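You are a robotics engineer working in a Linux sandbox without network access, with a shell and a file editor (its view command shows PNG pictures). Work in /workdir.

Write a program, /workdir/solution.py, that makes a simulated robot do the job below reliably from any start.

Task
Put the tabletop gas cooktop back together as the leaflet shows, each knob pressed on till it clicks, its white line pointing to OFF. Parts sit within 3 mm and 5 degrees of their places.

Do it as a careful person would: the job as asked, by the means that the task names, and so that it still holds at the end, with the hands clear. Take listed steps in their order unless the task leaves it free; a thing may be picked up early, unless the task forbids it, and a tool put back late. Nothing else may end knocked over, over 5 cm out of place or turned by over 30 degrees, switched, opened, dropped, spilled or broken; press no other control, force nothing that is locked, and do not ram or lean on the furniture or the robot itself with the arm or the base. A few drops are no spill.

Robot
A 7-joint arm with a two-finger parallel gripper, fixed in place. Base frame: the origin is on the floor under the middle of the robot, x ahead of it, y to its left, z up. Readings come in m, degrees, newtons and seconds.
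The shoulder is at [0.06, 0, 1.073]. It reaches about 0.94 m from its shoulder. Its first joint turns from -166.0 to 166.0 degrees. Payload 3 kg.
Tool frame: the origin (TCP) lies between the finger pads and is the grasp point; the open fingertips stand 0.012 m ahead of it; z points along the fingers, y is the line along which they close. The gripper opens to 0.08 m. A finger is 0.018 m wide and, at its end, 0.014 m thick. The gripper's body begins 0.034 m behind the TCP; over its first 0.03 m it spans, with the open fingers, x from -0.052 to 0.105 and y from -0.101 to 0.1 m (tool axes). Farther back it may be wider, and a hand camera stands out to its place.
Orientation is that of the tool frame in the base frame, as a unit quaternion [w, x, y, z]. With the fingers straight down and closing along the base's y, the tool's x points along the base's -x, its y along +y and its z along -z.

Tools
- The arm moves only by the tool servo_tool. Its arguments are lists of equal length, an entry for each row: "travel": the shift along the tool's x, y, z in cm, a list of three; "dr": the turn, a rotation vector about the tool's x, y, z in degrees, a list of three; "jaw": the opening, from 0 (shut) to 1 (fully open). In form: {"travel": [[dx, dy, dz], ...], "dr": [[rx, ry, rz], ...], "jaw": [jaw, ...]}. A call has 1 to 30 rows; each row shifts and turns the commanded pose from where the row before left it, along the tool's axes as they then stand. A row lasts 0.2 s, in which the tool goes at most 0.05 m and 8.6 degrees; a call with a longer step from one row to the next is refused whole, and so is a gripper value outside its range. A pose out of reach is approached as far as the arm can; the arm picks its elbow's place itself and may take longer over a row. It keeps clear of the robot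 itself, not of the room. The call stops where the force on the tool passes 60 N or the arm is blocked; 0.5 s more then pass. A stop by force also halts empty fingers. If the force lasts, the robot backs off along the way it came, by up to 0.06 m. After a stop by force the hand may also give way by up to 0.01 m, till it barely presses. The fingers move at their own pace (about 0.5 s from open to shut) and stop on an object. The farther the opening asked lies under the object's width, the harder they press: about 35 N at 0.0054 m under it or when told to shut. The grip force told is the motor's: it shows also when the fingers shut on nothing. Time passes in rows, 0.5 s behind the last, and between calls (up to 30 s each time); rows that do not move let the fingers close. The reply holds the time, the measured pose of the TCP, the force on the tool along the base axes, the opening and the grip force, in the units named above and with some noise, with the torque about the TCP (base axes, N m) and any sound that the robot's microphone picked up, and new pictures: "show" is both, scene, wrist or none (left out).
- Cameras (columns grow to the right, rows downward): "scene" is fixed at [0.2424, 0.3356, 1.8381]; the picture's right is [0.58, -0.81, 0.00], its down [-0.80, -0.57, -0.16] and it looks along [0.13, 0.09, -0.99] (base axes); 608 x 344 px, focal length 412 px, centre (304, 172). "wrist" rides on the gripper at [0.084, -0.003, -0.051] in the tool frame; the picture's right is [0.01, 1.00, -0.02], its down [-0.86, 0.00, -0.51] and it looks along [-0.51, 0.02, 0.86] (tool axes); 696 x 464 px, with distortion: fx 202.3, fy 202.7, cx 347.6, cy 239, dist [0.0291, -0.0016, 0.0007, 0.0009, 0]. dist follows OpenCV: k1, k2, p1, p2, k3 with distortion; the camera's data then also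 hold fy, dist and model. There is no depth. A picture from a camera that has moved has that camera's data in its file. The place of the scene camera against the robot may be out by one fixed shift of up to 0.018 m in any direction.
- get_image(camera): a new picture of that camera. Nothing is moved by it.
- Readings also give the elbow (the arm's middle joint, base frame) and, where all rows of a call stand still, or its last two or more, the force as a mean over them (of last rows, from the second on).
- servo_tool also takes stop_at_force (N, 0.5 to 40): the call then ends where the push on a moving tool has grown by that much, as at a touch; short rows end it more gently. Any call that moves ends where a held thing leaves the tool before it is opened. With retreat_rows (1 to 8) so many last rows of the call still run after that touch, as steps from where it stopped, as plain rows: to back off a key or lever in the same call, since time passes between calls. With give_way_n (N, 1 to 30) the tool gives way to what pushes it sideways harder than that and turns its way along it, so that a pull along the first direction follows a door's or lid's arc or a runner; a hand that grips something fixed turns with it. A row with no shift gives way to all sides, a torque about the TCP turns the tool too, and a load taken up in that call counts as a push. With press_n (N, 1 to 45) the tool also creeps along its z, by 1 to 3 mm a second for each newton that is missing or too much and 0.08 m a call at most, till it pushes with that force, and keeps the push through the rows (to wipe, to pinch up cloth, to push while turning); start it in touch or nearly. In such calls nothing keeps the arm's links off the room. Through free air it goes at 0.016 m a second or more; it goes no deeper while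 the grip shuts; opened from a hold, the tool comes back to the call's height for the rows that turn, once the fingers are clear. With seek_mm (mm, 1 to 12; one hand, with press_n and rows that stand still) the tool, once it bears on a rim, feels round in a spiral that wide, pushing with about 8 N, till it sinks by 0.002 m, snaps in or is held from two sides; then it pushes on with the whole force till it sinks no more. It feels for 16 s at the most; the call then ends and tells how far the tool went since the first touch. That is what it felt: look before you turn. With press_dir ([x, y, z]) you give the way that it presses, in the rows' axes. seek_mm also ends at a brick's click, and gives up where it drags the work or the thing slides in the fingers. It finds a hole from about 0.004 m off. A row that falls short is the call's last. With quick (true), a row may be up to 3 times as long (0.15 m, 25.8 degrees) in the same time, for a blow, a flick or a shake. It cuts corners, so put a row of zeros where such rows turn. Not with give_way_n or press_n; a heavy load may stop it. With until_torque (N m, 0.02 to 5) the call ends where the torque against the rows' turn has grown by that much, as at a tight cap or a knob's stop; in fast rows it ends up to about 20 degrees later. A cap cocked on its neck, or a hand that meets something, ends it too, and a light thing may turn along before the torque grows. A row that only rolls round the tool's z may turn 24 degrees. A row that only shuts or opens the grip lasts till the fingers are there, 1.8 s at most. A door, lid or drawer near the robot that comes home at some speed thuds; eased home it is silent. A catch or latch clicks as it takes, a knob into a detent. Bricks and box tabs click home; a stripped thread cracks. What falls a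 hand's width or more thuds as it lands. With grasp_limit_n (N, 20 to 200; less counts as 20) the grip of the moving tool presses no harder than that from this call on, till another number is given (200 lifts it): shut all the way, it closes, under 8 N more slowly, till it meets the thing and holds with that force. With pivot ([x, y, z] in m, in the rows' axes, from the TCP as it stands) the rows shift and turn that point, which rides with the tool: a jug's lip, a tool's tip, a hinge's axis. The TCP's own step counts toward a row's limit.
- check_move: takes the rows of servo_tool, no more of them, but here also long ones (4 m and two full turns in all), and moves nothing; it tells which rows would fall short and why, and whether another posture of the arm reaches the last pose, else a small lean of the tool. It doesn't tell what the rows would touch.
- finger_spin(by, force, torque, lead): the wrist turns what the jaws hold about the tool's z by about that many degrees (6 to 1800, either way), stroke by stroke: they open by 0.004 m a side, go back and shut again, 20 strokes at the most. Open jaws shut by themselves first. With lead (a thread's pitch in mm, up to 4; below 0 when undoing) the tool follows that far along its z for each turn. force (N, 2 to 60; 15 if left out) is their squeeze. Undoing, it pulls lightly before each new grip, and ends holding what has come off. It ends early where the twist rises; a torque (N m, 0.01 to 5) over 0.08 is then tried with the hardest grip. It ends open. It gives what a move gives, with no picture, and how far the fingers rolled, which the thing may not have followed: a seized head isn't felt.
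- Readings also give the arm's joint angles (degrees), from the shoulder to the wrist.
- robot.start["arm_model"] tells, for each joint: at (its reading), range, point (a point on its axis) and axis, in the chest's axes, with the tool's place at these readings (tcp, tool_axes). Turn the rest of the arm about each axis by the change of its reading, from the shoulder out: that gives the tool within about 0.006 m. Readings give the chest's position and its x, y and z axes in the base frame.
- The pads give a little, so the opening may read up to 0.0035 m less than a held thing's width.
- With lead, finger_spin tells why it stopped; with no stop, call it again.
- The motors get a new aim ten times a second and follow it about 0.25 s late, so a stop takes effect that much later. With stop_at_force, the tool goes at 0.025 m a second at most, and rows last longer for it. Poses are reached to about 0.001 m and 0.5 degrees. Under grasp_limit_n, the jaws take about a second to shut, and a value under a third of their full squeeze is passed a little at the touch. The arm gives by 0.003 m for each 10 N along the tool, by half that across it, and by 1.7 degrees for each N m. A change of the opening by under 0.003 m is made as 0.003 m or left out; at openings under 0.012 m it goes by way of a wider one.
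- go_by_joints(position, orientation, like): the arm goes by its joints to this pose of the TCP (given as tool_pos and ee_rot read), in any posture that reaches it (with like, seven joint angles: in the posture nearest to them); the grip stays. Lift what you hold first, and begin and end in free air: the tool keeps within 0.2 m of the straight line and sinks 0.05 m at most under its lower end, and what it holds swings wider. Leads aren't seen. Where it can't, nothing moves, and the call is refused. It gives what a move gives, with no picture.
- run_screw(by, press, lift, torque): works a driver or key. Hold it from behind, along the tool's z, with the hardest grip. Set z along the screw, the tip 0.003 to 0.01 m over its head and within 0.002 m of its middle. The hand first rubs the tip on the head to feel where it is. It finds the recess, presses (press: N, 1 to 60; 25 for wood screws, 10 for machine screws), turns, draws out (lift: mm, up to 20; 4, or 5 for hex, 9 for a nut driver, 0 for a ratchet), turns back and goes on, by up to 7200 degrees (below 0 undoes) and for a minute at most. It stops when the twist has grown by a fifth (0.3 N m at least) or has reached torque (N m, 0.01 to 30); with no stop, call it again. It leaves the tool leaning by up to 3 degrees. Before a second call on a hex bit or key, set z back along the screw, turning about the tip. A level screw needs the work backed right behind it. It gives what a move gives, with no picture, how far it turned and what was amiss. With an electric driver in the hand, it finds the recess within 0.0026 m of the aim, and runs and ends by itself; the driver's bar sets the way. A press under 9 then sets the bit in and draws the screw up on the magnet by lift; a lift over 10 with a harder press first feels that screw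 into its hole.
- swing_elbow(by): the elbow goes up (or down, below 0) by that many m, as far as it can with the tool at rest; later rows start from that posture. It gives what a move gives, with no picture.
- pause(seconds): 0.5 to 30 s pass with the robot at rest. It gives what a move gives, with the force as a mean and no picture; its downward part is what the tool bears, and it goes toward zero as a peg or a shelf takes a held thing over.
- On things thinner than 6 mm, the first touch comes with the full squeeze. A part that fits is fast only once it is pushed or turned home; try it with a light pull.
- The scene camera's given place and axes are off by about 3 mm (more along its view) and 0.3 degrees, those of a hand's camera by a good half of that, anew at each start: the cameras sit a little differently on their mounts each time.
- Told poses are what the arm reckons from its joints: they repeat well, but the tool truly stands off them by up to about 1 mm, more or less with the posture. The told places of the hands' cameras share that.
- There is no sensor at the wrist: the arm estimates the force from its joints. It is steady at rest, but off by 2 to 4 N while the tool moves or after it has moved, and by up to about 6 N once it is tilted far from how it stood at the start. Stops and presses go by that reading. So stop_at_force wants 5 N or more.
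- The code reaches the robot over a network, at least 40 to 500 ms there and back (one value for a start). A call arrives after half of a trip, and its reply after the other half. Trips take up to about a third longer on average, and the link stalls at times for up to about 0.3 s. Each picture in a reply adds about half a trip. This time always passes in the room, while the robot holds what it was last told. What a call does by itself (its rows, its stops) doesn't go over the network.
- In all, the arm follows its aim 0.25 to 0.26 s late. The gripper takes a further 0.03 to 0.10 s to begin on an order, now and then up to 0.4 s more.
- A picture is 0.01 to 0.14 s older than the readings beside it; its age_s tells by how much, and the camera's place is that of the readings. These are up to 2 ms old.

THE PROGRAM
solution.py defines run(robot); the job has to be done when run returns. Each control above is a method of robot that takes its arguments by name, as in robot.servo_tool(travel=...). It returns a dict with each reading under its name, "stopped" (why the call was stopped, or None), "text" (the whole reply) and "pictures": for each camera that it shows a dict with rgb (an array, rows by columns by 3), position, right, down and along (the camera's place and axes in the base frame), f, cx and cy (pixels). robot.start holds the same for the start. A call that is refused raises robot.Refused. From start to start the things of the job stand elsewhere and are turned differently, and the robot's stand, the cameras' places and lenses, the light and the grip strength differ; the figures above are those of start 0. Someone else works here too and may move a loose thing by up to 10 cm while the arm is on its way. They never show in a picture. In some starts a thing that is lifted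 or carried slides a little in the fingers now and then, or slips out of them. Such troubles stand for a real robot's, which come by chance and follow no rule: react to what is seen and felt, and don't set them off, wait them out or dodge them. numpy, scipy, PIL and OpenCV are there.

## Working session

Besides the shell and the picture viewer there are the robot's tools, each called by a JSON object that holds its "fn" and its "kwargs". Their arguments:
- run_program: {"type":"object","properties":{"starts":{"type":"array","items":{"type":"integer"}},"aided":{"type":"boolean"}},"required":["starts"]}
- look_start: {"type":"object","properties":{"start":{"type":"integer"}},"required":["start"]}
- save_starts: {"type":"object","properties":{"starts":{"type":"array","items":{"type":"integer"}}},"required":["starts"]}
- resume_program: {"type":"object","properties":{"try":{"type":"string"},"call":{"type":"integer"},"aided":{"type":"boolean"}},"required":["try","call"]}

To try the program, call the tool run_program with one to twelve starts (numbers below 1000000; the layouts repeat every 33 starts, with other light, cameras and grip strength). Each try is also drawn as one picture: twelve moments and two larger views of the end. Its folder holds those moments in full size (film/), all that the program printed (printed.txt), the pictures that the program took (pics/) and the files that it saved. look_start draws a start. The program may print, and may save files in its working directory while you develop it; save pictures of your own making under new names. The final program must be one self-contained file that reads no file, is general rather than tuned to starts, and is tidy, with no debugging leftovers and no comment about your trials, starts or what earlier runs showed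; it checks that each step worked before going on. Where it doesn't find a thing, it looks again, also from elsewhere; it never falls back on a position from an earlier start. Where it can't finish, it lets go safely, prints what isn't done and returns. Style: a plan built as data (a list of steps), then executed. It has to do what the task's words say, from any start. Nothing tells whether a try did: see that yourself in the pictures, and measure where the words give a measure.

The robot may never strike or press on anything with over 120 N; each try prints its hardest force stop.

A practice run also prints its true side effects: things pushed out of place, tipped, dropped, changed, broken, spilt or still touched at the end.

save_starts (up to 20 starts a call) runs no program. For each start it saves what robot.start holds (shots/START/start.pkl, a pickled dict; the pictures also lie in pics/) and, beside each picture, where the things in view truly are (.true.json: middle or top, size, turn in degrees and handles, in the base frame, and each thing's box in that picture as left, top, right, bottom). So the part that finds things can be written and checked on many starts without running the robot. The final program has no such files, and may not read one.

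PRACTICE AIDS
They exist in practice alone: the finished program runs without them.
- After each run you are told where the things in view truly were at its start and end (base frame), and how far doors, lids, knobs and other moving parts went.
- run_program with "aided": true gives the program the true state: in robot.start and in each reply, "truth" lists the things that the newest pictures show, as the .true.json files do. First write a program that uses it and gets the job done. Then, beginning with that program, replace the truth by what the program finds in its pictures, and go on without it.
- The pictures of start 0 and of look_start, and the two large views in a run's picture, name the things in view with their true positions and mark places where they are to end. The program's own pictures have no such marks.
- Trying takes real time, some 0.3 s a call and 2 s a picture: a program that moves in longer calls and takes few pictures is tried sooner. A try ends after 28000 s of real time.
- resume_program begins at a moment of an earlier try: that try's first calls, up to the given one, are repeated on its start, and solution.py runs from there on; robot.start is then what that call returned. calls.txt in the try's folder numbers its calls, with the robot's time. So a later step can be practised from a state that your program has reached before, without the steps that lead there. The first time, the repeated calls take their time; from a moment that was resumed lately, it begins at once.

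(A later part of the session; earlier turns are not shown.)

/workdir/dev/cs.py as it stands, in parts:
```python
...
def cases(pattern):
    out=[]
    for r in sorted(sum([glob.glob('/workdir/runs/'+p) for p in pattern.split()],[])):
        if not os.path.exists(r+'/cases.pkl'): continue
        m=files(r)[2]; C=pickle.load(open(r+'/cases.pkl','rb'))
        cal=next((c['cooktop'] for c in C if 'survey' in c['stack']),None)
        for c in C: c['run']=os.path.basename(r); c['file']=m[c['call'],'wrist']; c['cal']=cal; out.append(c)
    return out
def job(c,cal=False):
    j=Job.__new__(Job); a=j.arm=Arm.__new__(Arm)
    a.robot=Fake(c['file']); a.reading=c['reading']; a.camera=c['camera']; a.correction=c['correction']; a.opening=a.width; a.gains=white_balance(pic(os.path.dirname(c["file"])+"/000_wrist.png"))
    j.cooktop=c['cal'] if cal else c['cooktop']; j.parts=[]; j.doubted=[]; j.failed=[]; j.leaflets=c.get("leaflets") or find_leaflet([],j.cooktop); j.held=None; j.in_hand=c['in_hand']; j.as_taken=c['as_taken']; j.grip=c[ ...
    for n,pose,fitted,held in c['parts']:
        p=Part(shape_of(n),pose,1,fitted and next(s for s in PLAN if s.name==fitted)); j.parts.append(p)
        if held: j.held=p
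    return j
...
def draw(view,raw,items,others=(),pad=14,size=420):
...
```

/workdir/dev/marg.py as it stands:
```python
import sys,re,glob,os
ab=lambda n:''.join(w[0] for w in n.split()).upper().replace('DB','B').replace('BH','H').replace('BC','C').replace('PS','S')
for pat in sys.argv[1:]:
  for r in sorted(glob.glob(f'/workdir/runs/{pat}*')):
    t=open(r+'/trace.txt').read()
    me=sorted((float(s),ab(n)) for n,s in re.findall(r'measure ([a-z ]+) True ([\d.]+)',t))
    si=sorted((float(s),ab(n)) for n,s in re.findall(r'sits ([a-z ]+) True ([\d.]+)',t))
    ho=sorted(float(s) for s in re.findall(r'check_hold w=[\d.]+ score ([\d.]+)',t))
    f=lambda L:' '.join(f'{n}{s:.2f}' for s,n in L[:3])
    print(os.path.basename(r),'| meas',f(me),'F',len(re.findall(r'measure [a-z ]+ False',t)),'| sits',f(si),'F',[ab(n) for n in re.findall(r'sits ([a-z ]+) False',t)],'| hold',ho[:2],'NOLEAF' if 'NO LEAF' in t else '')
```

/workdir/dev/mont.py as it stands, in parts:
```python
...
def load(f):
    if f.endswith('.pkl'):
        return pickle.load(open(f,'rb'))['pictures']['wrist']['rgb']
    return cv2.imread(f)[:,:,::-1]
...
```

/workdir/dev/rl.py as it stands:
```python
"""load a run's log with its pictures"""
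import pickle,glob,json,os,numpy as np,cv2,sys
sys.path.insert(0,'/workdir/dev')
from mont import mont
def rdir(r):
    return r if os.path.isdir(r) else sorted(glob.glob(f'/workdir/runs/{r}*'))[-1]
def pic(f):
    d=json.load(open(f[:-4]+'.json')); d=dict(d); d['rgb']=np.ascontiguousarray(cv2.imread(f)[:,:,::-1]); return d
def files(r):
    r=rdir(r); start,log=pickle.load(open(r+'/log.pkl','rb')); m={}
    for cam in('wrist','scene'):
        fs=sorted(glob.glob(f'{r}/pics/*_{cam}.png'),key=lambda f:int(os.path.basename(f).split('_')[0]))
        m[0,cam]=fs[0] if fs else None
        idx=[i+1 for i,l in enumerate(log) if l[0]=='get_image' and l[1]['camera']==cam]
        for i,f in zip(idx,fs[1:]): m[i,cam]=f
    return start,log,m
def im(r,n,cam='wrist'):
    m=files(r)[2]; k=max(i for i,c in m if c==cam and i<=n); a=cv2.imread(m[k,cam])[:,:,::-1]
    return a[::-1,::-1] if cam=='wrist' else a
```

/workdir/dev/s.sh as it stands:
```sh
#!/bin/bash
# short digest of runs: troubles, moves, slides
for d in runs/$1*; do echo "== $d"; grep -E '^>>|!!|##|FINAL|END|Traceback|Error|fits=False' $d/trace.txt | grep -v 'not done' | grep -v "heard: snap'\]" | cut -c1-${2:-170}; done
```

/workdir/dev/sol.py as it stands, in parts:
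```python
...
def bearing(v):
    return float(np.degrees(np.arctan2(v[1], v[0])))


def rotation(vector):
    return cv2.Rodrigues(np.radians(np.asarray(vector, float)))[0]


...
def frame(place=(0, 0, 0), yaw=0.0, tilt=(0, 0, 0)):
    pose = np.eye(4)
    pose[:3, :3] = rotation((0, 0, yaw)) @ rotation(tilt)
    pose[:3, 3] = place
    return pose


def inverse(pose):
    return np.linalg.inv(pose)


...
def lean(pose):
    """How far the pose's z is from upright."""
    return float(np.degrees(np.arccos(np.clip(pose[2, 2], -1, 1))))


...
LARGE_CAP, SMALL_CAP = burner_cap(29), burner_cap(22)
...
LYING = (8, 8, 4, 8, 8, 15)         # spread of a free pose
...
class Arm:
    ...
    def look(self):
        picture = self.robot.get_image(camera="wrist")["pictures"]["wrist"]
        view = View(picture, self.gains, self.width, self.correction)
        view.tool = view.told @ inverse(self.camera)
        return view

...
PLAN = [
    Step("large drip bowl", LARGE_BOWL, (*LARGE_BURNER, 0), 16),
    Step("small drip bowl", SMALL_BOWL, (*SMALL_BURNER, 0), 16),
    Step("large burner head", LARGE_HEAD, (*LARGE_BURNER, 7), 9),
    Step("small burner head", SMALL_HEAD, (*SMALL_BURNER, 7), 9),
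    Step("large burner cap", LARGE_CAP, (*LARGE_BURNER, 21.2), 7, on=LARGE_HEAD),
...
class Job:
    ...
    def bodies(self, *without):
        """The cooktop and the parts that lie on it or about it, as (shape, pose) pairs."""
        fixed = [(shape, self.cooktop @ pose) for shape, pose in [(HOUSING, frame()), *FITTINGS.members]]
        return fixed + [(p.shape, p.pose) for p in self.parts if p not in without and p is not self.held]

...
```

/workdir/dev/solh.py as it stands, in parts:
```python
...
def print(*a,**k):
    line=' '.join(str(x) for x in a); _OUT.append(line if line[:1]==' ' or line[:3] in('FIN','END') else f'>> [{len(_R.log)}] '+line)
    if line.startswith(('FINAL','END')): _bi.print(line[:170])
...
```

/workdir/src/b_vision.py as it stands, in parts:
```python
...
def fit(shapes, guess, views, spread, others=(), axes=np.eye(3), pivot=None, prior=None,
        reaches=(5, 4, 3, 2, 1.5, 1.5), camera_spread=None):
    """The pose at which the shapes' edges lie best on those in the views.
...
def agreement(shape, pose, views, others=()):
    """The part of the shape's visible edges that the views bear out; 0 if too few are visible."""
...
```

{"fn": "run_program", "kwargs": {"starts": [430,433,435,438,440,442,445,447,449,450,451,462], "aided": true}}

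```text
start 430: the program ran to its end; ended at 393 s after 297 calls; force stops 0; side effects: none; picture: runs/049_start430/film.png
truly, at the start (base frame, m): large drip bowl middle [0.574, 0.509, 0.76], turned -80.0 degrees; large burner head middle [0.523, 0.333, 0.761], turned -12.0 degrees; large burner cap middle [0.605, 0.126, 0.758], turned -26.0 degrees; large pan support middle [0.747, 0.549, 0.777], turned -80.0 degrees; small drip bowl middle [0.682, -0.246, 0.76], turned -70.0 degrees; small burner head middle [0.602, 0.038, 0.761], turned 104.0 degrees; small burner cap middle [0.565, 0.252, 0.758], turned -114.0 degrees; small pan support middle [0.916, -0.176, 0.777], turned -124.0 degrees; cooktop knob middle [0.569, 0.624, 0.764], turned -72.0 degrees; cooktop knob middle [0.708, -0.149, 0.764], turned 111.0 degrees
truly, at the end (base frame, m): large drip bowl middle [0.771, 0.332, 0.81], turned -101.0 degrees; large burner head middle [0.77, 0.33, 0.818], turned 58.0 degrees; large burner cap middle [0.77, 0.329, 0.829], turned 31.0 degrees; large pan support middle [0.772, 0.33, 0.827], turned -80.0 degrees; small drip bowl middle [0.809, 0.112, 0.81], turned -30.0 degrees; small burner head middle [0.809, 0.112, 0.818], turned 116.0 degrees; small burner cap middle [0.809, 0.112, 0.829], turned -164.0 degrees; small pan support middle [0.808, 0.112, 0.827], turned -170.0 degrees; cooktop knob middle [0.665, 0.251, 0.816], turned -80.0 degrees; cooktop knob middle [0.681, 0.162, 0.816], turned -80.0 degrees; tabletop gas cooktop middle [0.763, 0.222, 0.784], turned -80.0 degrees; cooktop board middle [0.718, 0.214, 0.747], turned -80.0 degrees; cooktop leaflet middle [1.036, 0.269, 0.875], turned -87.0 degrees
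FINAL OK 2.2/-0 1.1/-1 1.4/-0 1.1/-0 1.6/-1 1.1/-1 0.7/-0/y0 1.1/-0/y0 0.3/-1/y0 0.7/-1/y0 clicks 2
END cpu 37 calls 297 t 393 fmax 34

start 433: the program ran to its end; ended at 463 s after 280 calls; force stops 0; side effects: none; picture: runs/049_start433/film.png
truly, at the start (base frame, m): large drip bowl middle [0.494, 0.497, 0.766], turned -79.0 degrees; large burner head middle [0.502, 0.312, 0.767], turned 23.0 degrees; large burner cap middle [0.526, 0.134, 0.764], turned -153.0 degrees; large pan support middle [0.666, 0.54, 0.783], turned -79.0 degrees; small drip bowl middle [0.595, -0.129, 0.766], turned 58.0 degrees; small burner head middle [0.538, 0.007, 0.767], turned 150.0 degrees; small burner cap middle [0.505, 0.219, 0.764], turned 60.0 degrees; small pan support middle [0.809, -0.205, 0.783], turned -158.0 degrees; cooktop knob middle [0.516, 0.621, 0.77], turned -11.0 degrees; cooktop knob middle [0.651, -0.271, 0.766], turned 101.0 degrees
truly, at the end (base frame, m): large drip bowl middle [0.696, 0.321, 0.816], turned -110.0 degrees; large burner head middle [0.696, 0.321, 0.824], turned 119.0 degrees; large burner cap middle [0.696, 0.32, 0.835], turned -145.0 degrees; large pan support middle [0.696, 0.321, 0.833], turned -79.0 degrees; small drip bowl middle [0.736, 0.105, 0.816], turned 85.0 degrees; small burner head middle [0.737, 0.105, 0.824], turned 159.0 degrees; small burner cap middle [0.736, 0.104, 0.835], turned 51.0 degrees; small pan support middle [0.736, 0.104, 0.833], turned -170.0 degrees; cooktop knob middle [0.59, 0.24, 0.822], turned -79.0 degrees; cooktop knob middle [0.607, 0.152, 0.822], turned -80.0 degrees; tabletop gas cooktop middle [0.689, 0.213, 0.79], turned -79.0 degrees; cooktop board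 middle [0.644, 0.204, 0.753], turned -79.0 degrees; cooktop leaflet middle [0.95, 0.248, 0.881], turned -78.0 degrees
FINAL OK 1.5/0 1.7/0 1.5/0 2.4/0 1.1/-1 1.0/-1 1.5/0/y0 1.0/0/y-1 0.6/-0/y0 1.3/-0/y-1 clicks 2
END cpu 47 calls 280 t 462 fmax 44

start 435: the program ran to its end; ended at 425 s after 303 calls; force stops 0; side effects: none; picture: runs/049_start435/film.png
truly, at the start (base frame, m): large drip bowl middle [0.092, 0.695, 0.753], turned -35.0 degrees; large burner head middle [0.179, 0.575, 0.754], turned -66.0 degrees; large burner cap middle [0.36, 0.466, 0.752], turned -88.0 degrees; large pan support middle [0.186, 0.846, 0.77], turned -35.0 degrees; small drip bowl middle [0.668, 0.271, 0.753], turned 86.0 degrees; small burner head middle [0.305, 0.515, 0.754], turned 81.0 degrees; small burner cap middle [0.451, 0.37, 0.752], turned -25.0 degrees; small pan support middle [0.794, 0.485, 0.77], turned 47.0 degrees; cooktop knob middle [-0.025, 0.779, 0.755], turned -115.0 degrees; cooktop knob middle [0.637, 0.442, 0.757], turned 93.0 degrees; tabletop gas cooktop middle [0.43, 0.628, 0.777], turned -35.0 degrees; cooktop board middle [0.403, 0.59, 0.74], turned -35.0 degrees
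truly, at the end (base frame, m): large drip bowl middle [0.358, 0.709, 0.803], turned -56.0 degrees; large burner head middle [0.358, 0.709, 0.811], turned 16.0 degrees; large burner cap middle [0.359, 0.709, 0.823], turned -81.0 degrees; large pan support middle [0.359, 0.709, 0.82], turned -35.0 degrees; small drip bowl middle [0.539, 0.583, 0.803], turned 110.0 degrees; small burner head middle [0.539, 0.582, 0.811], turned 61.0 degrees; small burner cap middle [0.539, 0.583, 0.823], turned -12.0 degrees; small pan support middle [0.539, 0.582, 0.82], turned 55.0 degrees; cooktop knob middle [0.414, 0.527, 0.81], turned -35.0 degrees; cooktop knob middle [0.34, 0.578, 0.81], turned -35.0 degrees; tabletop gas cooktop middle [0.43, 0.628, 0.777], turned -35.0 degrees; cooktop board middle [0.403, 0.59, 0.74], turned -35.0 degrees
FINAL OK 0.4/-1 1.0/-1 0.4/-1 0.7/-1 0.7/-0 1.0/-0 0.7/-1/y0 0.7/-1/y0 0.5/-0/y0 1.3/-0/y0 clicks 2
END cpu 38 calls 303 t 425 fmax 48

start 438: the program ran to its end; ended at 419 s after 268 calls; force stops 0; side effects: none; picture: runs/049_start438/film.png
truly, at the start (base frame, m): large drip bowl middle [0.066, 0.577, 0.758], turned -40.0 degrees; large burner head middle [0.135, 0.446, 0.759], turned -113.0 degrees; large burner cap middle [0.321, 0.303, 0.757], turned 123.0 degrees; large pan support middle [0.171, 0.72, 0.775], turned -40.0 degrees; small drip bowl middle [0.603, 0.092, 0.758], turned 43.0 degrees; small burner head middle [0.411, 0.234, 0.759], turned 159.0 degrees; small burner cap middle [0.27, 0.349, 0.757], turned -153.0 degrees; small pan support middle [0.689, 0.355, 0.775], turned -77.0 degrees; cooktop knob middle [-0.008, 0.673, 0.762], turned 172.0 degrees; cooktop knob middle [0.621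, 0.248, 0.762], turned 41.0 degrees; tabletop gas cooktop middle [0.396, 0.483, 0.782], turned -40.0 degrees; cooktop board middle [0.367, 0.447, 0.745], turned -40.0 degrees
truly, at the end (base frame, m): large drip bowl middle [0.333, 0.57, 0.808], turned -64.0 degrees; large burner head middle [0.333, 0.571, 0.816], turned -34.0 degrees; large burner cap middle [0.333, 0.571, 0.828], turned 117.0 degrees; large pan support middle [0.333, 0.57, 0.825], turned -40.0 degrees; small drip bowl middle [0.502, 0.429, 0.808], turned 78.0 degrees; small burner head middle [0.501, 0.43, 0.816], turned 175.0 degrees; small burner cap middle [0.501, 0.43, 0.828], turned -43.0 degrees; small pan support middle [0.502, 0.429, 0.825], turned -130.0 degrees; cooktop knob middle [0.372, 0.383, 0.814], turned -40.0 degrees; cooktop knob middle [0.303, 0.441, 0.814], turned -39.0 degrees; tabletop gas cooktop middle [0.397, 0.483, 0.782], turned -40.0 degrees; cooktop board middle [0.367, 0.447, 0.745], turned -40.0 degrees; cooktop leaflet middle [0.576, 0.716, 0.874], turned -43.0 degrees
FINAL OK 0.2/-1 0.3/-1 1.0/-1 1.1/-1 1.0/-1 1.1/-1 0.2/-1/y-0 0.3/-1/y-0 0.4/-2/y1 0.7/-2/y-0 clicks 2
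END cpu 37 calls 268 t 419 fmax 22

start 440: the program ran to its end; ended at 396 s after 302 calls; force stops 0; side effects: none; picture: runs/049_start440/film.png
truly, at the start (base frame, m): large drip bowl middle [0.476, 0.475, 0.762], turned -79.0 degrees; large burner head middle [0.482, 0.117, 0.763], turned -156.0 degrees; large burner cap middle [0.453, 0.327, 0.761], turned -27.0 degrees; large pan support middle [0.648, 0.518, 0.779], turned -79.0 degrees; small drip bowl middle [0.551, -0.161, 0.762], turned -110.0 degrees; small burner head middle [0.533, -0.008, 0.763], turned 71.0 degrees; small burner cap middle [0.48, 0.231, 0.761], turned 46.0 degrees; small pan support middle [0.82, -0.136, 0.779], turned 124.0 degrees; cooktop knob middle [0.506, 0.592, 0.766], turned -82.0 degrees; cooktop knob middle [0.61, -0.271, 0.766], turned 168.0 degrees
truly, at the end (base frame, m): large drip bowl middle [0.676, 0.3, 0.812], turned -77.0 degrees; large burner head middle [0.678, 0.3, 0.82], turned -70.0 degrees; large burner cap middle [0.677, 0.3, 0.832], turned -32.0 degrees; large pan support middle [0.677, 0.301, 0.829], turned -169.0 degrees; small drip bowl middle [0.718, 0.084, 0.812], turned -86.0 degrees; small burner head middle [0.717, 0.084, 0.82], turned 65.0 degrees; small burner cap middle [0.717, 0.084, 0.832], turned 36.0 degrees; small pan support middle [0.718, 0.084, 0.829], turned 100.0 degrees; cooktop knob middle [0.572, 0.219, 0.818], turned -79.0 degrees; cooktop knob middle [0.589, 0.13, 0.818], turned -79.0 degrees; tabletop gas cooktop middle [0.671, 0.192, 0.786], turned -79.0 degrees; cooktop board middle [0.625, 0.183, 0.749], turned -79.0 degrees; cooktop leaflet middle [0.958, 0.217, 0.878], turned -87.0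 degrees
FINAL OK 0.7/-0 0.8/-0 1.3/-0 0.3/-0 0.3/-0 0.3/-0 1.0/-0/y0 0.8/-0/y-1 0.4/-1/y0 1.1/-1/y0 clicks 2
END cpu 41 calls 302 t 396 fmax 44

start 442: the program ran to its end; ended at 517 s after 319 calls; force stops 0; side effects: none; picture: runs/049_start442/film.png
truly, at the start (base frame, m): large drip bowl middle [0.267, 0.62, 0.765], turned -52.0 degrees; large burner head middle [0.324, 0.498, 0.766], turned -147.0 degrees; large burner cap middle [0.459, 0.284, 0.764], turned 96.0 degrees; large pan support middle [0.402, 0.736, 0.782], turned -52.0 degrees; small drip bowl middle [0.633, 0.098, 0.765], turned -165.0 degrees; small burner head middle [0.544, 0.198, 0.766], turned -40.0 degrees; small burner cap middle [0.405, 0.375, 0.764], turned 131.0 degrees; small pan support middle [0.823, 0.196, 0.782], turned 145.0 degrees; cooktop knob middle [0.266, 0.765, 0.769], turned 171.0 degrees; cooktop knob middle [0.7, 0.019, 0.769], turned 126.0 degrees; tabletop gas cooktop middle [0.569, 0.454, 0.789], turned -52.0 degrees; cooktop board middle [0.533, 0.426, 0.752], turned -52.0 degrees
truly, at the end (base frame, m): large drip bowl middle [0.526, 0.553, 0.815], turned -51.0 degrees; large burner head middle [0.526, 0.553, 0.823], turned -141.0 degrees; large burner cap middle [0.526, 0.553, 0.835], turned 111.0 degrees; large pan support middle [0.525, 0.553, 0.832], turned -52.0 degrees; small drip bowl middle [0.66, 0.379, 0.815], turned -142.0 degrees; small burner head middle [0.661, 0.379, 0.823], turned -35.0 degrees; small burner cap middle [0.66, 0.379, 0.835], turned 125.0 degrees; small pan support middle [0.66, 0.379, 0.832], turned 127.0 degrees; cooktop knob middle [0.469, 0.434, 0.821], turned -54.0 degrees; cooktop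 knob middle [0.524, 0.363, 0.821], turned -53.0 degrees; tabletop gas cooktop middle [0.569, 0.454, 0.789], turned -52.0 degrees; cooktop board middle [0.533, 0.426, 0.752], turned -52.0 degrees; cooktop leaflet middle [0.724, 0.665, 0.881], turned -50.0 degrees
FINAL OK 0.6/-0 1.1/-0 0.6/-0 1.9/-0 0.6/-0 1.1/-0 0.6/-0/y1 1.1/-0/y-0 1.0/-1/y-1 1.5/-1/y-0 clicks 2
END cpu 57 calls 319 t 517 fmax 19

start 445: the program ran to its end; ended at 416 s after 279 calls; force stops 0; side effects: none; picture: runs/049_start445/film.png
truly, at the start (base frame, m): large drip bowl middle [0.092, 0.651, 0.749], turned -43.0 degrees; large burner head middle [0.326, 0.385, 0.75], turned -27.0 degrees; large burner cap middle [0.153, 0.485, 0.748], turned -74.0 degrees; large pan support middle [0.205, 0.787, 0.766], turned -43.0 degrees; small drip bowl middle [0.616, 0.121, 0.749], turned 48.0 degrees; small burner head middle [0.404, 0.315, 0.75], turned 180.0 degrees; small burner cap middle [0.232, 0.455, 0.748], turned 166.0 degrees; small pan support middle [0.735, 0.363, 0.766], turned -50.0 degrees; cooktop knob middle [0.01, 0.731, 0.753], turned 179.0 degrees; cooktop knob middle [0.664, 0.269, 0.753], turned 26.0 degrees
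truly, at the end (base frame, m): large drip bowl middle [0.358, 0.628, 0.799], turned -57.0 degrees; large burner head middle [0.358, 0.628, 0.807], turned 60.0 degrees; large burner cap middle [0.358, 0.627, 0.819], turned -71.0 degrees; large pan support middle [0.358, 0.628, 0.816], turned -43.0 degrees; small drip bowl middle [0.518, 0.478, 0.799], turned 78.0 degrees; small burner head middle [0.519, 0.477, 0.807], turned -176.0 degrees; small burner cap middle [0.518, 0.478, 0.819], turned 155.0 degrees; small pan support middle [0.519, 0.477, 0.816], turned -43.0 degrees; cooktop knob middle [0.321, 0.501, 0.806], turned -43.0 degrees; cooktop knob middle [0.387, 0.439, 0.806], turned -43.0 degrees; tabletop gas cooktop middle [0.417, 0.537, 0.773], turned -43.0 degrees; cooktop board middle [0.385, 0.503, 0.736], turned -43.0 degrees; cooktop leaflet middle [0.604, 0.764, 0.865], turned -49.0 degrees
FINAL OK 0.5/-1 1.2/-1 0.5/-1 0.6/-1 0.7/-1 1.2/-1 0.5/-1/y0 0.6/-1/y0 0.9/-1/y0 0.5/-1/y0 clicks 2
END cpu 34 calls 279 t 416 fmax 41

start 447: the program ran to its end; ended at 395 s after 288 calls; force stops 0; side effects: none; picture: runs/049_start447/film.png
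truly, at the start (base frame, m): large drip bowl middle [0.191, 0.578, 0.755], turned -38.0 degrees; large burner head middle [0.267, 0.435, 0.756], turned 15.0 degrees; large burner cap middle [0.446, 0.329, 0.754], turned -72.0 degrees; large pan support middle [0.291, 0.725, 0.772], turned -38.0 degrees; small drip bowl middle [0.675, 0.218, 0.755], turned -42.0 degrees; small burner head middle [0.573, 0.229, 0.756], turned -144.0 degrees; small burner cap middle [0.362, 0.399, 0.754], turned 145.0 degrees; small pan support middle [0.834, 0.379, 0.772], turned 37.0 degrees; cooktop knob middle [0.182, 0.763, 0.759], turned 66.0 degrees; cooktop knob middle [0.798, 0.166, 0.759], turned 127.0 degrees; tabletop gas cooktop middle [0.525, 0.495, 0.779], turned -38.0 degrees; cooktop board middle [0.497, 0.459, 0.742], turned -38.0 degrees
truly, at the end (base frame, m): large drip bowl middle [0.458, 0.581, 0.805], turned -62.0 degrees; large burner head middle [0.458, 0.581, 0.813], turned 87.0 degrees; large burner cap middle [0.458, 0.581, 0.825], turned 39.0 degrees; large pan support middle [0.459, 0.58, 0.822], turned -38.0 degrees; small drip bowl middle [0.633, 0.446, 0.805], turned -20.0 degrees; small burner head middle [0.633, 0.446, 0.813], turned -153.0 degrees; small burner cap middle [0.632, 0.445, 0.825], turned 125.0 degrees; small pan support middle [0.633, 0.445, 0.822], turned -38.0 degrees; cooktop knob middle [0.433, 0.451, 0.811], turned -38.0 degrees; cooktop knob middle [0.505, 0.396, 0.811], turned -37.0 degrees; tabletop gas cooktop middle [0.525, 0.496, 0.779], turned -38.0 degrees; cooktop board middle [0.497, 0.459, 0.742], turned -38.0 degrees; cooktop leaflet middle [0.649, 0.745, 0.871], turned -38.0 degrees
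FINAL OK 2.2/-0 1.9/-0 2.2/-0 1.9/-0 2.2/-0 0.8/-0 1.5/-0/y-0 1.1/-0/y-0 2.3/-1/y-0 2.4/-1/y1 clicks 2
END cpu 36 calls 288 t 395 fmax 49

start 449: the program ran to its end; ended at 403 s after 297 calls; force stops 0; side effects: none; picture: runs/049_start449/film.png
truly, at the start (base frame, m): large drip bowl middle [0.107, 0.594, 0.753], turned -46.0 degrees; large burner head middle [0.327, 0.291, 0.754], turned 77.0 degrees; large burner cap middle [0.177, 0.466, 0.752], turned -95.0 degrees; large pan support middle [0.305, 0.762, 0.77], turned 155.0 degrees; small drip bowl middle [0.556, 0.082, 0.753], turned 26.0 degrees; small burner head middle [0.242, 0.387, 0.754], turned 47.0 degrees; small burner cap middle [0.405, 0.21, 0.752], turned 53.0 degrees; small pan support middle [0.692, 0.24, 0.77], turned 153.0 degrees; cooktop knob middle [0.07, 0.707, 0.757], turned -92.0 degrees; cooktop knob middle [0.715, 0.136, 0.757], turned -98.0 degrees
truly, at the end (base frame, m): large drip bowl middle [0.371, 0.557, 0.803], turned -61.0 degrees; large burner head middle [0.371, 0.557, 0.811], turned 75.0 degrees; large burner cap middle [0.371, 0.557, 0.823], turned -64.0 degrees; large pan support middle [0.371, 0.557, 0.82], turned 44.0 degrees; small drip bowl middle [0.524, 0.399, 0.803], turned 55.0 degrees; small burner head middle [0.524, 0.399, 0.811], turned 33.0 degrees; small burner cap middle [0.524, 0.399, 0.823], turned 58.0 degrees; small pan support middle [0.524, 0.399, 0.82], turned 134.0 degrees; cooktop knob middle [0.328, 0.432, 0.809], turned -46.0 degrees; cooktop knob middle [0.391, 0.367, 0.809], turned -47.0 degrees; tabletop gas cooktop middle [0.426, 0.463, 0.777], turned -46.0 degrees; cooktop board middle [0.393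, 0.431, 0.74], turned -46.0 degrees
FINAL OK 0.3/-0 0.3/-0 0.3/-0 0.3/-0 0.3/0 0.3/0 0.3/-0/y-0 0.3/-0/y-0 0.3/-1/y-0 0.3/-1/y-1 clicks 2
END cpu 54 calls 297 t 403 fmax 29

start 450: the program ran to its end; ended at 409 s after 287 calls; force stops 0; side effects: none; picture: runs/049_start450/film.png
truly, at the start (base frame, m): large drip bowl middle [0.236, 0.61, 0.748], turned -55.0 degrees; large burner head middle [0.301, 0.443, 0.749], turned 163.0 degrees; large burner cap middle [0.41, 0.268, 0.747], turned 21.0 degrees; large pan support middle [0.375, 0.72, 0.765], turned -55.0 degrees; small drip bowl middle [0.579, 0.098, 0.748], turned 12.0 degrees; small burner head middle [0.346, 0.362, 0.749], turned -122.0 degrees; small burner cap middle [0.482, 0.188, 0.747], turned 161.0 degrees; small pan support middle [0.797, 0.225, 0.765], turned -178.0 degrees; cooktop knob middle [0.277, 0.777, 0.752], turned 98.0 degrees; cooktop knob middle [0.663, -0.046, 0.748], turned -143.0 degrees
truly, at the end (base frame, m): large drip bowl middle [0.491, 0.533, 0.798], turned -79.0 degrees; large burner head middle [0.491, 0.533, 0.806], turned -113.0 degrees; large burner cap middle [0.491, 0.532, 0.818], turned 46.0 degrees; large pan support middle [0.492, 0.533, 0.815], turned -55.0 degrees; small drip bowl middle [0.618, 0.352, 0.798], turned 46.0 degrees; small burner head middle [0.617, 0.352, 0.806], turned -130.0 degrees; small burner cap middle [0.618, 0.352, 0.818], turned 164.0 degrees; small pan support middle [0.617, 0.352, 0.815], turned 125.0 degrees; cooktop knob middle [0.429, 0.415, 0.804], turned -54.0 degrees; cooktop knob middle [0.481, 0.342, 0.804], turned -54.0 degrees; tabletop gas cooktop middle [0.53, 0.432, 0.772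], turned -55.0 degrees; cooktop board middle [0.492, 0.405, 0.735], turned -55.0 degrees; cooktop leaflet middle [0.762, 0.594, 0.864], turned -55.0 degrees
FINAL OK 0.3/-1 1.0/-1 0.3/-1 0.8/-1 0.8/-1 1.0/-1 1.1/-1/y-0 0.8/-1/y-0 0.9/-1/y1 0.5/-1/y1 clicks 2
END cpu 52 calls 287 t 409 fmax 23

start 451: the program ran to its end; ended at 435 s after 286 calls; force stops 0; side effects: none; picture: runs/049_start451/film.png
truly, at the start (base frame, m): large drip bowl middle [0.159, 0.645, 0.761], turned -36.0 degrees; large burner head middle [0.411, 0.384, 0.762], turned -136.0 degrees; large burner cap middle [0.26, 0.504, 0.76], turned 132.0 degrees; large pan support middle [0.256, 0.793, 0.778], turned -36.0 degrees; small drip bowl middle [0.75, 0.36, 0.761], turned -67.0 degrees; small burner head middle [0.562, 0.304, 0.762], turned 178.0 degrees; small burner cap middle [0.34, 0.482, 0.76], turned 59.0 degrees; small pan support middle [0.851, 0.236, 0.775], turned -115.0 degrees; cooktop knob middle [0.133, 0.801, 0.765], turned 156.0 degrees; cooktop knob middle [0.725, 0.17, 0.765], turned -171.0 degrees; tabletop gas cooktop middle [0.494, 0.569, 0.785], turned -36.0 degrees; cooktop board middle [0.467, 0.532, 0.748], turned -36.0 degrees
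truly, at the end (base frame, m): large drip bowl middle [0.426, 0.653, 0.811], turned -58.0 degrees; large burner head middle [0.425, 0.652, 0.819], turned -127.0 degrees; large burner cap middle [0.426, 0.652, 0.831], turned 131.0 degrees; large pan support middle [0.426, 0.653, 0.828], turned -36.0 degrees; small drip bowl middle [0.603, 0.521, 0.811], turned -29.0 degrees; small burner head middle [0.603, 0.522, 0.819], turned 180.0 degrees; small burner cap middle [0.603, 0.522, 0.831], turned 59.0 degrees; small pan support middle [0.603, 0.522, 0.828], turned -126.0 degrees; cooktop knob middle [0.404, 0.522, 0.817], turned -37.0 degrees; cooktop knob middle [0.476, 0.469, 0.817], turned -36.0 degrees; tabletop gas cooktop middle [0.495, 0.569, 0.785], turned -36.0 degrees; cooktop board middle [0.467, 0.532, 0.748], turned -36.0 degrees; cooktop leaflet middle [0.681, 0.779, 0.877], turned -34.0 degrees
FINAL OK 1.2/-1 0.8/-1 0.3/-1 1.2/-1 0.7/-0 1.2/-0 1.2/-1/y1 1.2/-1/y1 0.8/-1/y-0 1.1/-1/y1 clicks 2
END cpu 38 calls 286 t 435 fmax 48

start 462: the program ran to its end; ended at 388 s after 288 calls; force stops 0; side effects: none; picture: runs/049_start462/film.png
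truly, at the start (base frame, m): large drip bowl middle [0.166, 0.649, 0.757], turned -48.0 degrees; large burner head middle [0.224, 0.5, 0.758], turned 140.0 degrees; large burner cap middle [0.391, 0.346, 0.755], turned -57.0 degrees; large pan support middle [0.29, 0.776, 0.774], turned -48.0 degrees; small drip bowl middle [0.576, 0.209, 0.757], turned 142.0 degrees; small burner head middle [0.466, 0.272, 0.758], turned -95.0 degrees; small burner cap middle [0.295, 0.436, 0.755], turned -74.0 degrees; small pan support middle [0.736, 0.323, 0.774], turned 61.0 degrees; cooktop knob middle [0.08, 0.716, 0.761], turned -54.0 degrees; cooktop knob middle [0.69, 0.147, 0.761], turned -48.0 degrees
truly, at the end (base frame, m): large drip bowl middle [0.428, 0.604, 0.807], turned -79.0 degrees; large burner head middle [0.428, 0.604, 0.815], turned -145.0 degrees; large burner cap middle [0.429, 0.604, 0.826], turned -23.0 degrees; large pan support middle [0.429, 0.604, 0.824], turned -48.0 degrees; small drip bowl middle [0.576, 0.441, 0.807], turned 169.0 degrees; small burner head middle [0.576, 0.441, 0.815], turned -98.0 degrees; small burner cap middle [0.576, 0.441, 0.826], turned -71.0 degrees; small pan support middle [0.575, 0.441, 0.824], turned 42.0 degrees; cooktop knob middle [0.381, 0.481, 0.813], turned -48.0 degrees; cooktop knob middle [0.442, 0.414, 0.813], turned -48.0 degrees; tabletop gas cooktop middle [0.48, 0.509, 0.781], turned -48.0 degrees; cooktop board middle [0.446, 0.478, 0.744], turned -48.0 degrees; cooktop leaflet middle [0.646, 0.725, 0.872], turned -52.0 degrees
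FINAL OK 0.6/-1 0.7/-1 0.6/-1 0.7/-1 1.1/-1 0.7/-1 1.1/-1/y-0 1.1/-1/y-0 0.1/-1/y-0 0.6/-1/y-0 clicks 2
END cpu 35 calls 288 t 388 fmax 47
```

```bash
cd /workdir && dev/s.sh 049 150 | grep -vE 'FINAL|END|check_hold|choose_grasp'; python dev/marg.py 049; cat runs/04[89]*/trace.txt | grep press_home | grep -oE '[0-9-]+\*' | tr -d '*' | sort -n | tr '\n' ' '; cat runs/04[89]*/trace.txt | grep press_home | grep -v '\*' | cut -c1-200
```

```text
== runs/049_start430
>> [166] large pan support: the arm was stopped: stopped in row 2: the force on the tool changed by as much as was asked; the commanded pose now lies 
      [275] ## servo_tool {'press_n': 10, 'seek_mm': 3} ['the tool went since the first touch: [-0.0006, 0.0002, -0.0086]', 'stopped in row 3: it sank
== runs/049_start433
== runs/049_start435
      [222] ## servo_tool {'press_n': 10, 'seek_mm': 3} ['the tool went since the first touch: [0.0, -0.0005, 0.0002]', 'stopped in row 3: it sank and
== runs/049_start438
== runs/049_start440
      [32] ## servo_tool {} ['stopped in row 2: the held thing left the tool; the commanded pose is now the measured one'] [0.3, -0.4, -0.5] 0.0
>> [32] large drip bowl: the arm was stopped: stopped in row 2: the held thing left the tool; the commanded pose is now the measured one
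      [33] ## servo_tool {} ['stopped in row 1: the held thing left the tool; the commanded pose is now the measured one'] [0.2, -0.3, -0.6] 0.0
      [135] ## servo_tool {} ['stopped in row 3: the held thing left the tool; the commanded pose is now the measured one'] [2.5, 0.1, 0.2] 0.0
>> [135] large burner cap: the arm was stopped: stopped in row 3: the held thing left the tool; the commanded pose is now the measured one
== runs/049_start442
      [32] ## servo_tool {} ['stopped in row 2: the held thing left the tool; the commanded pose is now the measured one'] [0.0, -0.8, 0.3] 0.0
>> [32] large drip bowl: the arm was stopped: stopped in row 2: the held thing left the tool; the commanded pose is now the measured one
>> [153] large burner cap: it doesn't sit in its place
== runs/049_start445
== runs/049_start447
== runs/049_start449
      [173] ## servo_tool {} ['stopped in row 3: the held thing left the tool; the commanded pose is now the measured one'] [0.6, 1.7, -1.0] 0.0
>> [173] large pan support: the arm was stopped: stopped in row 3: the held thing left the tool; the commanded pose is now the measured one
      [200] !!MOVED small pan support [0.692, 0.24, 0.77] 0 -> [0.613, 0.194, 0.77] 0
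>> [202] small pan support: it has been moved
== runs/049_start450
>> [215] left knob: it has been moved
== runs/049_start451
== runs/049_start462
      [140] !!MOVED small burner cap [0.295, 0.436, 0.755] 0 -> [0.303, 0.465, 0.755] 0
>> [143] small burner cap: the fingers didn't close on it
049_start430 | meas LH0.80 SH0.80 LH0.81 F 0 | sits SH0.81 LH0.86 RK0.86 F [] | hold [0.73, 0.79] 
049_start433 | meas CK0.71 CK0.75 CK0.75 F 0 | sits LC0.79 LH0.82 SC0.82 F [] | hold [0.57, 0.79] 
049_start435 | meas SH0.79 SH0.79 LH0.80 F 0 | sits SH0.74 LH0.76 LC0.80 F [] | hold [0.6, 0.7] 
049_start438 | meas SH0.72 LH0.76 SH0.80 F 0 | sits LC0.67 SH0.72 LH0.79 F [] | hold [0.66, 0.74] 
049_start440 | meas SB0.72 LH0.75 SH0.77 F 0 | sits SH0.67 LH0.75 LC0.76 F [] | hold [0.74, 0.74] 
049_start442 | meas SH0.68 SH0.71 SH0.72 F 0 | sits LC0.64 LH0.71 SH0.73 F ['LC', 'LC', 'LC', 'LC', 'LC'] | hold [0.59, 0.61] 
049_start445 | meas LB0.83 LB0.85 LH0.85 F 0 | sits LK0.79 SH0.81 LH0.83 F [] | hold [0.79, 0.79] 
049_start447 | meas SB0.74 LH0.80 LH0.80 F 0 | sits SC0.78 LC0.81 SH0.84 F [] | hold [0.65, 0.75] 
049_start449 | meas LH0.71 LH0.75 SH0.76 F 2 | sits LC0.69 SH0.73 LH0.76 F [] | hold [0.6, 0.77] 
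049_start450 | meas CK0.76 CK0.79 LH0.80 F 2 | sits LH0.78 SH0.80 LC0.82 F [] | hold [0.74, 0.76] 
049_start451 | meas SH0.75 LH0.79 LH0.81 F 0 | sits LC0.71 SH0.77 LH0.78 F ['LC'] | hold [0.59, 0.78] 
049_start462 | meas LH0.80 LH0.82 SB0.82 F 0 | sits SH0.72 LH0.79 LC0.80 F [] | hold [0.57, 0.57] 
10 11 12 13 13 13 14 17 18 18 19 19 20 20 21 22 22 22 23 24 26 26 26 28 28 30 30 30 31 32 32 36 38 39 39 40 41 41 42 42 43 44 44 45 45 47 49 50 
```

```bash
cd /workdir && grep press_home runs/0[34]*/trace.txt | grep -E ':(4[6-9]|5[0-9]|6[0-9])' | sed 's/runs.//; s/.trace.txt.*press_home//' | cut -c1-170; grep -B6 -A6 '>> \[166\]' runs/049_start430/trace.txt | cut -c1-200; grep -B9 -A22 '>> \[153\]' runs/049_start442/trace.txt | grep -v seen_cook| cut -c1-170;  grep -B3 -A5 '\[222\]' runs/049_start435/trace.txt | cut -c1-200
```

```text
036_start106 25.6:0 25.4:0 25.4:0 25.5:7 25.4:14 25.4:22 25.3:29 25.3:36 25.2:43 25.1:45 24.1:49* 24.2:3
036_start99 27.6:1 25.4:1 25.4:1 25.4:7 25.3:13 25.3:20 25.2:26 25.2:33 25.1:40 25.1:42 24.1:46* 24.2:1
047_start331 25.2:0 25.2:-0 25.1:6 25.1:11 25.0:17 25.0:23 24.9:29 24.9:35 24.8:41 24.6:43 24.0:46* 24.0:1
047_start341 25.1:-1 25.1:5 25.0:12 25.0:19 24.9:25 24.9:32 24.9:39 24.8:42 24.8:46 24.8:48 23.9:51* 24.0:-1
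047_start346 26.3:1 25.4:2 25.4:2 25.4:9 25.3:16 25.2:22 25.2:29 25.1:36 25.0:44 25.0:46 24.1:50* 24.1:2
047_start346 28.2:2 28.2:3 25.3:4 25.3:4 25.3:11 25.2:18 25.1:25 25.0:33 24.9:41 24.9:43 24.0:47* 24.0:3
048_start401 28.0:2 25.3:4 25.4:4 25.3:10 25.2:16 25.2:23 25.1:29 25.1:36 25.0:43 25.0:45 24.2:49* 24.3:4
048_start404 25.1:3 25.0:7 25.0:13 24.9:19 24.9:24 24.8:30 24.8:35 24.8:41 24.7:43 24.7:47 24.0:47* 24.0:3
048_start404 25.1:7 25.1:12 25.0:18 25.0:24 24.9:30 24.9:35 24.9:41 24.9:43 24.8:46 24.7:49 24.0:50* 24.0:2
  [154 t=208 cpu=0.1] seen_cooktop 1 views [0. 0.] yaw 0.00
  [154 t=208 cpu=0.0] sits small burner cap True 0.86 off [ 1.  -0.4 -0. ] ERR [ 0.2 -0.   1.2] tilt 0.0/0
  [156 t=211 cpu=0.1] measure large pan support True 0.97 at [-325.5   41.9  -49.9] yaw 90 lean 0.1 ERR [-1.1  0.1  0.6] tilt 0.1/0 dyaw -0.3
  [156 t=211 cpu=0.1] choose_grasp w=7 cost 3.8 fits=True at [-44.6 -44.6  51.4] twist 17 tilt 10 slack 18
  [158 t=213 cpu=0.2] measure large pan support True 0.95 at [-325.4   42.6  -50.2] yaw 90 lean 0.2 ERR [-0.4  0.   0.3] tilt 0.2/0 dyaw -0.3
  [163 t=219 cpu=0.2] check_hold w=6.9 score 0.98 d=[11.9  0.4  8.4] r=[ 0.3 10.9  0.1] ERR [0.3 0.1 1.1] tilt 10.8/11 dyaw -1.1 at [-317.6   35.   -35.9] yaw 89 lean 10.8 !!SLIDE
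>> [166] large pan support: the arm was stopped: stopped in row 2: the force on the tool changed by as much as was asked; the commanded pose now lies on the row's line, as far along as the tool got
  [170 t=231 cpu=0.2] check_hold w=6.9 score 0.94 d=[12.1 -0.1  9.8] r=[0.  8.9 0. ] ERR [0.3 0.  1.3] tilt 8.7/9 dyaw -0.9 at [-314.9 -135.3  -38.9] yaw 89 lean 8.7 !!SLIDE
  [172] release at [-320.8 -129.7  -49.7] yaw 90 lean 0.1 F [-1.0, 0.6, 3.4]
  [178 t=241 cpu=0.1] seen_cooktop 1 views [-0.3 -0.2] yaw 0.23
  [180 t=243 cpu=0.1] measure large pan support True 0.97 at [-321.  -129.9  -50. ] yaw 90 lean 0.1 ERR [-0.7 -0.2  0.5] tilt 0.1/0 dyaw -0.1
  [180 t=243 cpu=0.2] choose_grasp w=7 cost 0.0 fits=True at [-25.3 -25.3  52. ] twist 10 tilt 0 slack 109
  [183 t=245 cpu=0.2] measure large pan support True 0.98 at [-320.8 -129.8  -49.8] yaw 90 lean 0.1 ERR [-0.5 -0.4  0.7] tilt 0.1/0 dyaw -0.1
  [142 t=244 cpu=0.0] aim goal [0.1 0. ] off [ 0.6  0.5 12.1] twist 18 slack 85
  [144 t=248 cpu=0.0] lower True [0.  0.1 0.4]
  [144] release at [-105.    30.1   21.6] yaw 75 lean 0.1 F [0.2, 0.4, 0.0]
  [149 t=254 cpu=0.0] sits large burner cap False 0.95 off [0.  0.1 0.4] ERR [ 0.6 -0.3  0.6] tilt 0.1/0
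  [151 t=257 cpu=0.0] sits large burner cap False 0.95 off [0.  0.1 0.4] ERR [ 0.6 -0.3  0.6] tilt 0.1/0
  [153 t=262 cpu=0.1] sits large burner cap False 0.95 off [0.  0.1 0.4] ERR [ 0.6 -0.3  0.6] tilt 0.1/0
>> [153] large burner cap: it doesn't sit in its place
  [155 t=265 cpu=0.7] measure large burner cap True 0.78 at [-104.5   28.9   21.3] yaw 75 lean 9.8 ERR [-1.  -2.2  0.1] tilt 9.8/0
  [157 t=268 cpu=0.9] measure large burner cap True 0.78 at [-105.1   30.4   19.4] yaw 75 lean 0.2 ERR [ 0.8 -0.1 -1.7] tilt 0.2/0
  [157 t=268 cpu=0.2] choose_grasp w=58 cost 0.0 fits=True at [ 0.   0.  18.5] twist 2 tilt 0 slack 84
  [159 t=272 cpu=1.2] measure large burner cap True 0.78 at [-104.7   30.1   20.6] yaw 74 lean 0.3 ERR [ 0.7 -0.4 -0.5] tilt 0.3/0
  [164 t=281 cpu=0.1] check_hold w=56.9 score 0.91 d=[ 0.2  0.4 -0.5] r=[-0.2  0.1 -0. ] ERR [ 0.1 -0.8  0.7] tilt 0.1/0 at [-104.9   29.4   46.8] yaw 74 lean 0.1
  [166 t=282 cpu=0.1] check_hold w=56.9 score 0.88 d=[-0.1 -0.   0.1] r=[ 0. -0.  0.] ERR [-0.1 -0.6  0.3] tilt 0.1/0 at [-105.1   29.4   50.4] yaw 60 lean 0.1
  [168 t=284 cpu=0.1] check_hold w=56.9 score 0.79 d=[ 0.2  0.1 -0.1] r=[ 0.1 -0.  -0. ] ERR [-0.2 -0.4 -0.1] tilt 0.2/0 at [-105.3   29.4   32.9] yaw 60 lean 0.2
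  [168 t=284 cpu=0.0] aim goal [0. 0.] off [-0.6  0.1 11.7] twist -13 slack 85
  [170 t=288 cpu=0.0] lower True [ 0.1 -0.1  0.3]
  [170] release at [-104.9   30.    21.5] yaw 60 lean 0.2 F [-0.5, 1.0, 0.0]
  [175 t=294 cpu=0.0] sits large burner cap False 0.78 off [ 0.1 -0.   0.3] ERR [-0.4 -0.4  0.4] tilt 0.2/0
  [177 t=296 cpu=0.0] sits large burner cap False 0.78 off [ 0.1 -0.   0.3] ERR [-0.4 -0.4  0.4] tilt 0.2/0
  [179 t=301 cpu=0.1] sits large burner cap True 0.64 off [ 0.5 -0.7 -0. ] ERR [-0.7 -1.1  0.1] tilt 0.0/0
  [182 t=305 cpu=0.1] measure small burner cap True 1.00 at [ -36.7 -175.3  -49.2] yaw 52 lean 0.1 ERR [-0.9 -1.4  0.7] tilt 0.1/0
  [182 t=305 cpu=0.2] choose_grasp w=44 cost 0.0 fits=True at [ 0.   0.  18.5] twist -3 tilt 0 slack 290
  [185 t=309 cpu=0.1] measure small burner cap True 0.97 at [ -36.8 -175.2  -49.5] yaw 52 lean 0.1 ERR [-0.9 -1.3  0.5] tilt 0.1/0
  [190 t=316 cpu=0.2] check_hold w=42.9 score 0.59 d=[-0.5  0.4  0.2] r=[-0.  -0.1  0. ] ERR [ 0.1 -0.8  0.2] tilt 0.2/0 at [ -37.3 -174.9  -24.8] yaw 52 lean 0.2
  [193 t=320 cpu=0.1] check_hold w=42.9 score 0.75 d=[-0.3  0.   0.1] r=[ 0.   0.2 -0. ] ERR [-0.5 -0.1  0.3] tilt 0.2/0 at [115.3  30.   50.3] yaw 45 lean 0.2
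  [195 t=322 cpu=0.1] check_hold w=42.9 score 0.92 d=[-0.1 -0.1  0.1] r=[ 0.1  0.  -0. ] ERR [-0.3 -0.8  0.2] tilt 0.3/0 at [115.1  30.3  33.3] yaw 45 lean 0.3
  [217 t=305 cpu=0.1] check_hold w=12.1 score 0.97 d=[-0.4  0.1  0.6] r=[-0.1  0.5  0. ] ERR [-0.4 -0.9  0.1] tilt 0.6/0 dyaw -0.2 at [-45.2 -87.5  36.3] yaw -0 lean 0.6
  [219 t=307 cpu=0.1] check_hold w=12.1 score 0.90 d=[-0.6  0.1  0.4] r=[-0.  -0.1 -0. ] ERR [-0.6 -1.7 -1.1] tilt 0.1/0 dyaw -0.2 at [-44.9 -88.5  20. ] yaw -0 lean 0.1
  [219 t=307 cpu=0.0] aim goal [-0.  0.] off [-0.3 -0.3 18. ] twist 171 slack 164
      [222] ## servo_tool {'press_n': 10, 'seek_mm': 3} ['the tool went since the first touch: [0.0, -0.0005, 0.0002]', 'stopped in row 3: it sank and bears again, or is held from two sides; the comma
      [233] ## servo_tool {} ['heard: snap'] [-8.5, -17.8, 43.7] 0.0121
  [234 t=331 cpu=0.1] press_home 26.7:-0 25.3:1 25.5:0 25.3:6 25.2:12 25.2:18 25.2:25 25.1:30 25.0:36 24.9:43 24.1:44* 24.2:1
  [234] release at [-44.6 -88.7   1.5] yaw -0 lean 0.5 F [-0.5, 0.5, 0.6]
  [240 t=340 cpu=0.2] seen_cooktop 1 views [-0.  0.] yaw -0.00
  [240 t=340 cpu=0.0] sits left knob True 0.87 off [-0.1  0.2  0. ] ERR [-0.4 -0.1  0.1] tilt 0.0/0 dyaw -0.7
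```

```bash
cd /workdir/dev && python - <<'E'
from cs import *
for d in sorted(glob.glob('../runs/04[789]*/log.pkl')):
    st,log=pickle.load(open(d,'rb'))
    for i,(n,kw,o) in enumerate(log):
        if 'heard: snap' in o['text'] and o['contact_force'][2]>38:
            b=log[i-1][2]; k=i-1
            while log[k][2]['contact_force'][2]>5: k-=1
            z=log[k][2]; a=log[i+1][2]; R=rotation((0,0,bearing(np.array(o['tool_pos'])-(0.06,0,0))))
            print(d[8:-8],'zero',np.array(z['contact_force'])@R,'before',np.array(b['contact_force'])@R,'after',np.array(a['contact_force'])@R,'moved',(np.array(b['tool_pos'])-z['tool_pos'])@R*1000)
ims=[]
step=PLAN[4]
for c in [c for c in cases('049_start442') if c['call'] in (149,151,153,175,177,179)]:
    j=job(c); v=j.arm.look(); part=next(p for p in j.parts if p.shape is LARGE_CAP); others=j.bodies(part); seat=j.cooktop@frame(step.seat)
    flat=fit([LARGE_CAP],seat,[v],(2,2,.01,.01,.01,3),others,reaches=(4,3,2,1.5)); free=fit([LARGE_CAP],flat,[v],LYING,others)
    print(c['call'],[round(agreement(LARGE_CAP,p,[v],others),2) for p in (seat,flat,free)],(inverse(seat)@flat)[:3,3],(inverse(seat)@free)[:3,3],lean(free))
    ims.append(draw(v,pic(c['file'])['rgb'],[(LARGE_CAP,seat,(0,255,0))],others))
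cv2.imwrite('/tmp/a.png',np.vstack([np.hstack(ims[:3]),np.hstack(ims[3:])])[...,::-1])
E
```

```text
047_start331 zero [ 0.06 -0.89 -0.2 ] before [-18.58  -0.43  40.8 ] after [ 1.09 -0.77  0.2 ] moved [ 0.33 -0.25 -0.4 ]
047_start331 zero [-0.22 -0.46 -0.2 ] before [-17.18  -0.48  42.7 ] after [3.74 0.06 1.3 ] moved [ 0.58  0.26 -0.6 ]
047_start341 zero [ 1.25 -0.65 -1.2 ] before [-18.13  -0.91  48.1 ] after [ 0.25 -0.43 -0.6 ] moved [ 0.46 -0.2  -0.3 ]
047_start341 zero [ 1.84 -0.46  3.4 ] before [-10.79  -0.71  37.2 ] after [ 2.55 -3.01  1.  ] moved [ 0.36 -0.19 -0.3 ]
047_start346 zero [-1.16  0.07  1.7 ] before [-10.68  -3.32  45.8 ] after [-1.49  0.69  2.  ] moved [ 0.71  0.37 -0.4 ]
047_start346 zero [-0.48  0.64  3.6 ] before [-10.59  -1.52  43.4 ] after [1.6  1.19 3.4 ] moved [ 0.38  0.16 -0.4 ]
048_start401 zero [-0.4 -1.1  3.7] before [-12.52  -0.44  44.9 ] after [ 4.4  -0.83  3.7 ] moved [ 0.49  0.11 -0.4 ]
048_start401 zero [-0.01 -1.75  2.1 ] before [-11.07  -2.05  35.4 ] after [ 0.28 -1.46  1.9 ] moved [ 0.67 -0.05 -0.3 ]
048_start404 zero [-1.64  0.08  2.6 ] before [-19.39  -1.52  46.6 ] after [ 2.81 -0.37  2.6 ] moved [ 0.42 -0.08 -0.4 ]
048_start404 zero [-1.4  -1.14  2.  ] before [-18.99  -1.89  48.8 ] after [ 1.22 -2.82  2.3 ] moved [ 0.73  0.39 -0.5 ]
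049_start433 zero [ 0.62 -1.05  1.3 ] before [-12.07  -1.46  40.5 ] after [ 0.97 -1.98  1.7 ] moved [ 0.49  0.11 -0.5 ]
049_start435 zero [0.81 0.39 0.4 ] before [-17.62   0.14  42.6 ] after [0.23 0.67 0.6 ] moved [ 0.45 -0.01 -0.6 ]
049_start440 zero [-1.85  1.01  0.3 ] before [-14.72  -1.1   34.  ] after [-1.19 -1.77 -0.6 ] moved [ 0.32 -0.03 -0.4 ]
049_start440 zero [-0.07 -1.12  0.4 ] before [-9.84 -0.66 35.  ] after [ 2.72 -0.67  1.6 ] moved [ 0.49 -0.12 -0.4 ]
049_start445 zero [-1.87 -0.53 -0.9 ] before [-13.96  -2.01  32.6 ] after [-0.05 -1.83  1.6 ] moved [ 0.49 -0.08 -0.3 ]
049_start445 zero [-1.86  1.48  1.4 ] before [-11.24   1.85  34.1 ] after [-0.6 -1.7  1.6] moved [ 0.76  0.32 -0.4 ]
049_start447 zero [-1.25  2.6   1.6 ] before [-16.56   2.1   41.2 ] after [1.12 3.66 0.6 ] moved [ 0.15  0.13 -0.6 ]
049_start447 zero [-0.55 -0.32 -0.1 ] before [-18.2    1.04  44.2 ] after [-0.92 -1.19  0.7 ] moved [ 0.42  0.17 -0.4 ]
049_start451 zero [-0.25 -0.89  5.  ] before [-16.45  -0.3   42.8 ] after [-0.87 -1.05  1.5 ] moved [ 0.61  0.16 -0.3 ]
049_start451 zero [-0.  -1.2 -0.2] before [-15.33   0.7   41.2 ] after [3.63 0.28 1.7 ] moved [ 0.61 -0.53 -0.3 ]
049_start462 zero [-1.14 -1.    2.  ] before [-13.01   0.94  38.3 ] after [3.63 0.14 0.6 ] moved [ 0.78  0.64 -0.4 ]
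049_start462 zero [-1.17 -2.71  0.8 ] before [-13.66  -1.7   38.8 ] after [ 1.92 -3.26  0.6 ] moved [ 0.5   0.19 -0.3 ]
149 [0.22, 0.71, 0.87] [ 0.44 -1.83 -0.  ] [-0.43  1.98 -4.6 ] 4.424785921802796
151 [0.65, 0.78, 0.81] [ 1.18 -0.09 -0.  ] [-1.77  0.68 -3.6 ] 4.163561085626649
153 [0.74, 0.76, 0.92] [-0.31 -0.72 -0.  ] [ 1.45  0.97 -2.7 ] 4.954039181952004
175 [0.63, 0.72, 0.86] [ 0.37 -0.94 -0.  ] [-0.42  2.58 -4.19] 3.8781622487737817
177 [0.55, 0.73, 0.81] [ 1.19 -0.16 -0.  ] [-1.6   0.78 -3.41] 4.43446660787833
179 [0.73, 0.74, 0.93] [-0.25 -0.76 -0.  ] [ 1.5   1.01 -2.71] 5.068502952096876
```

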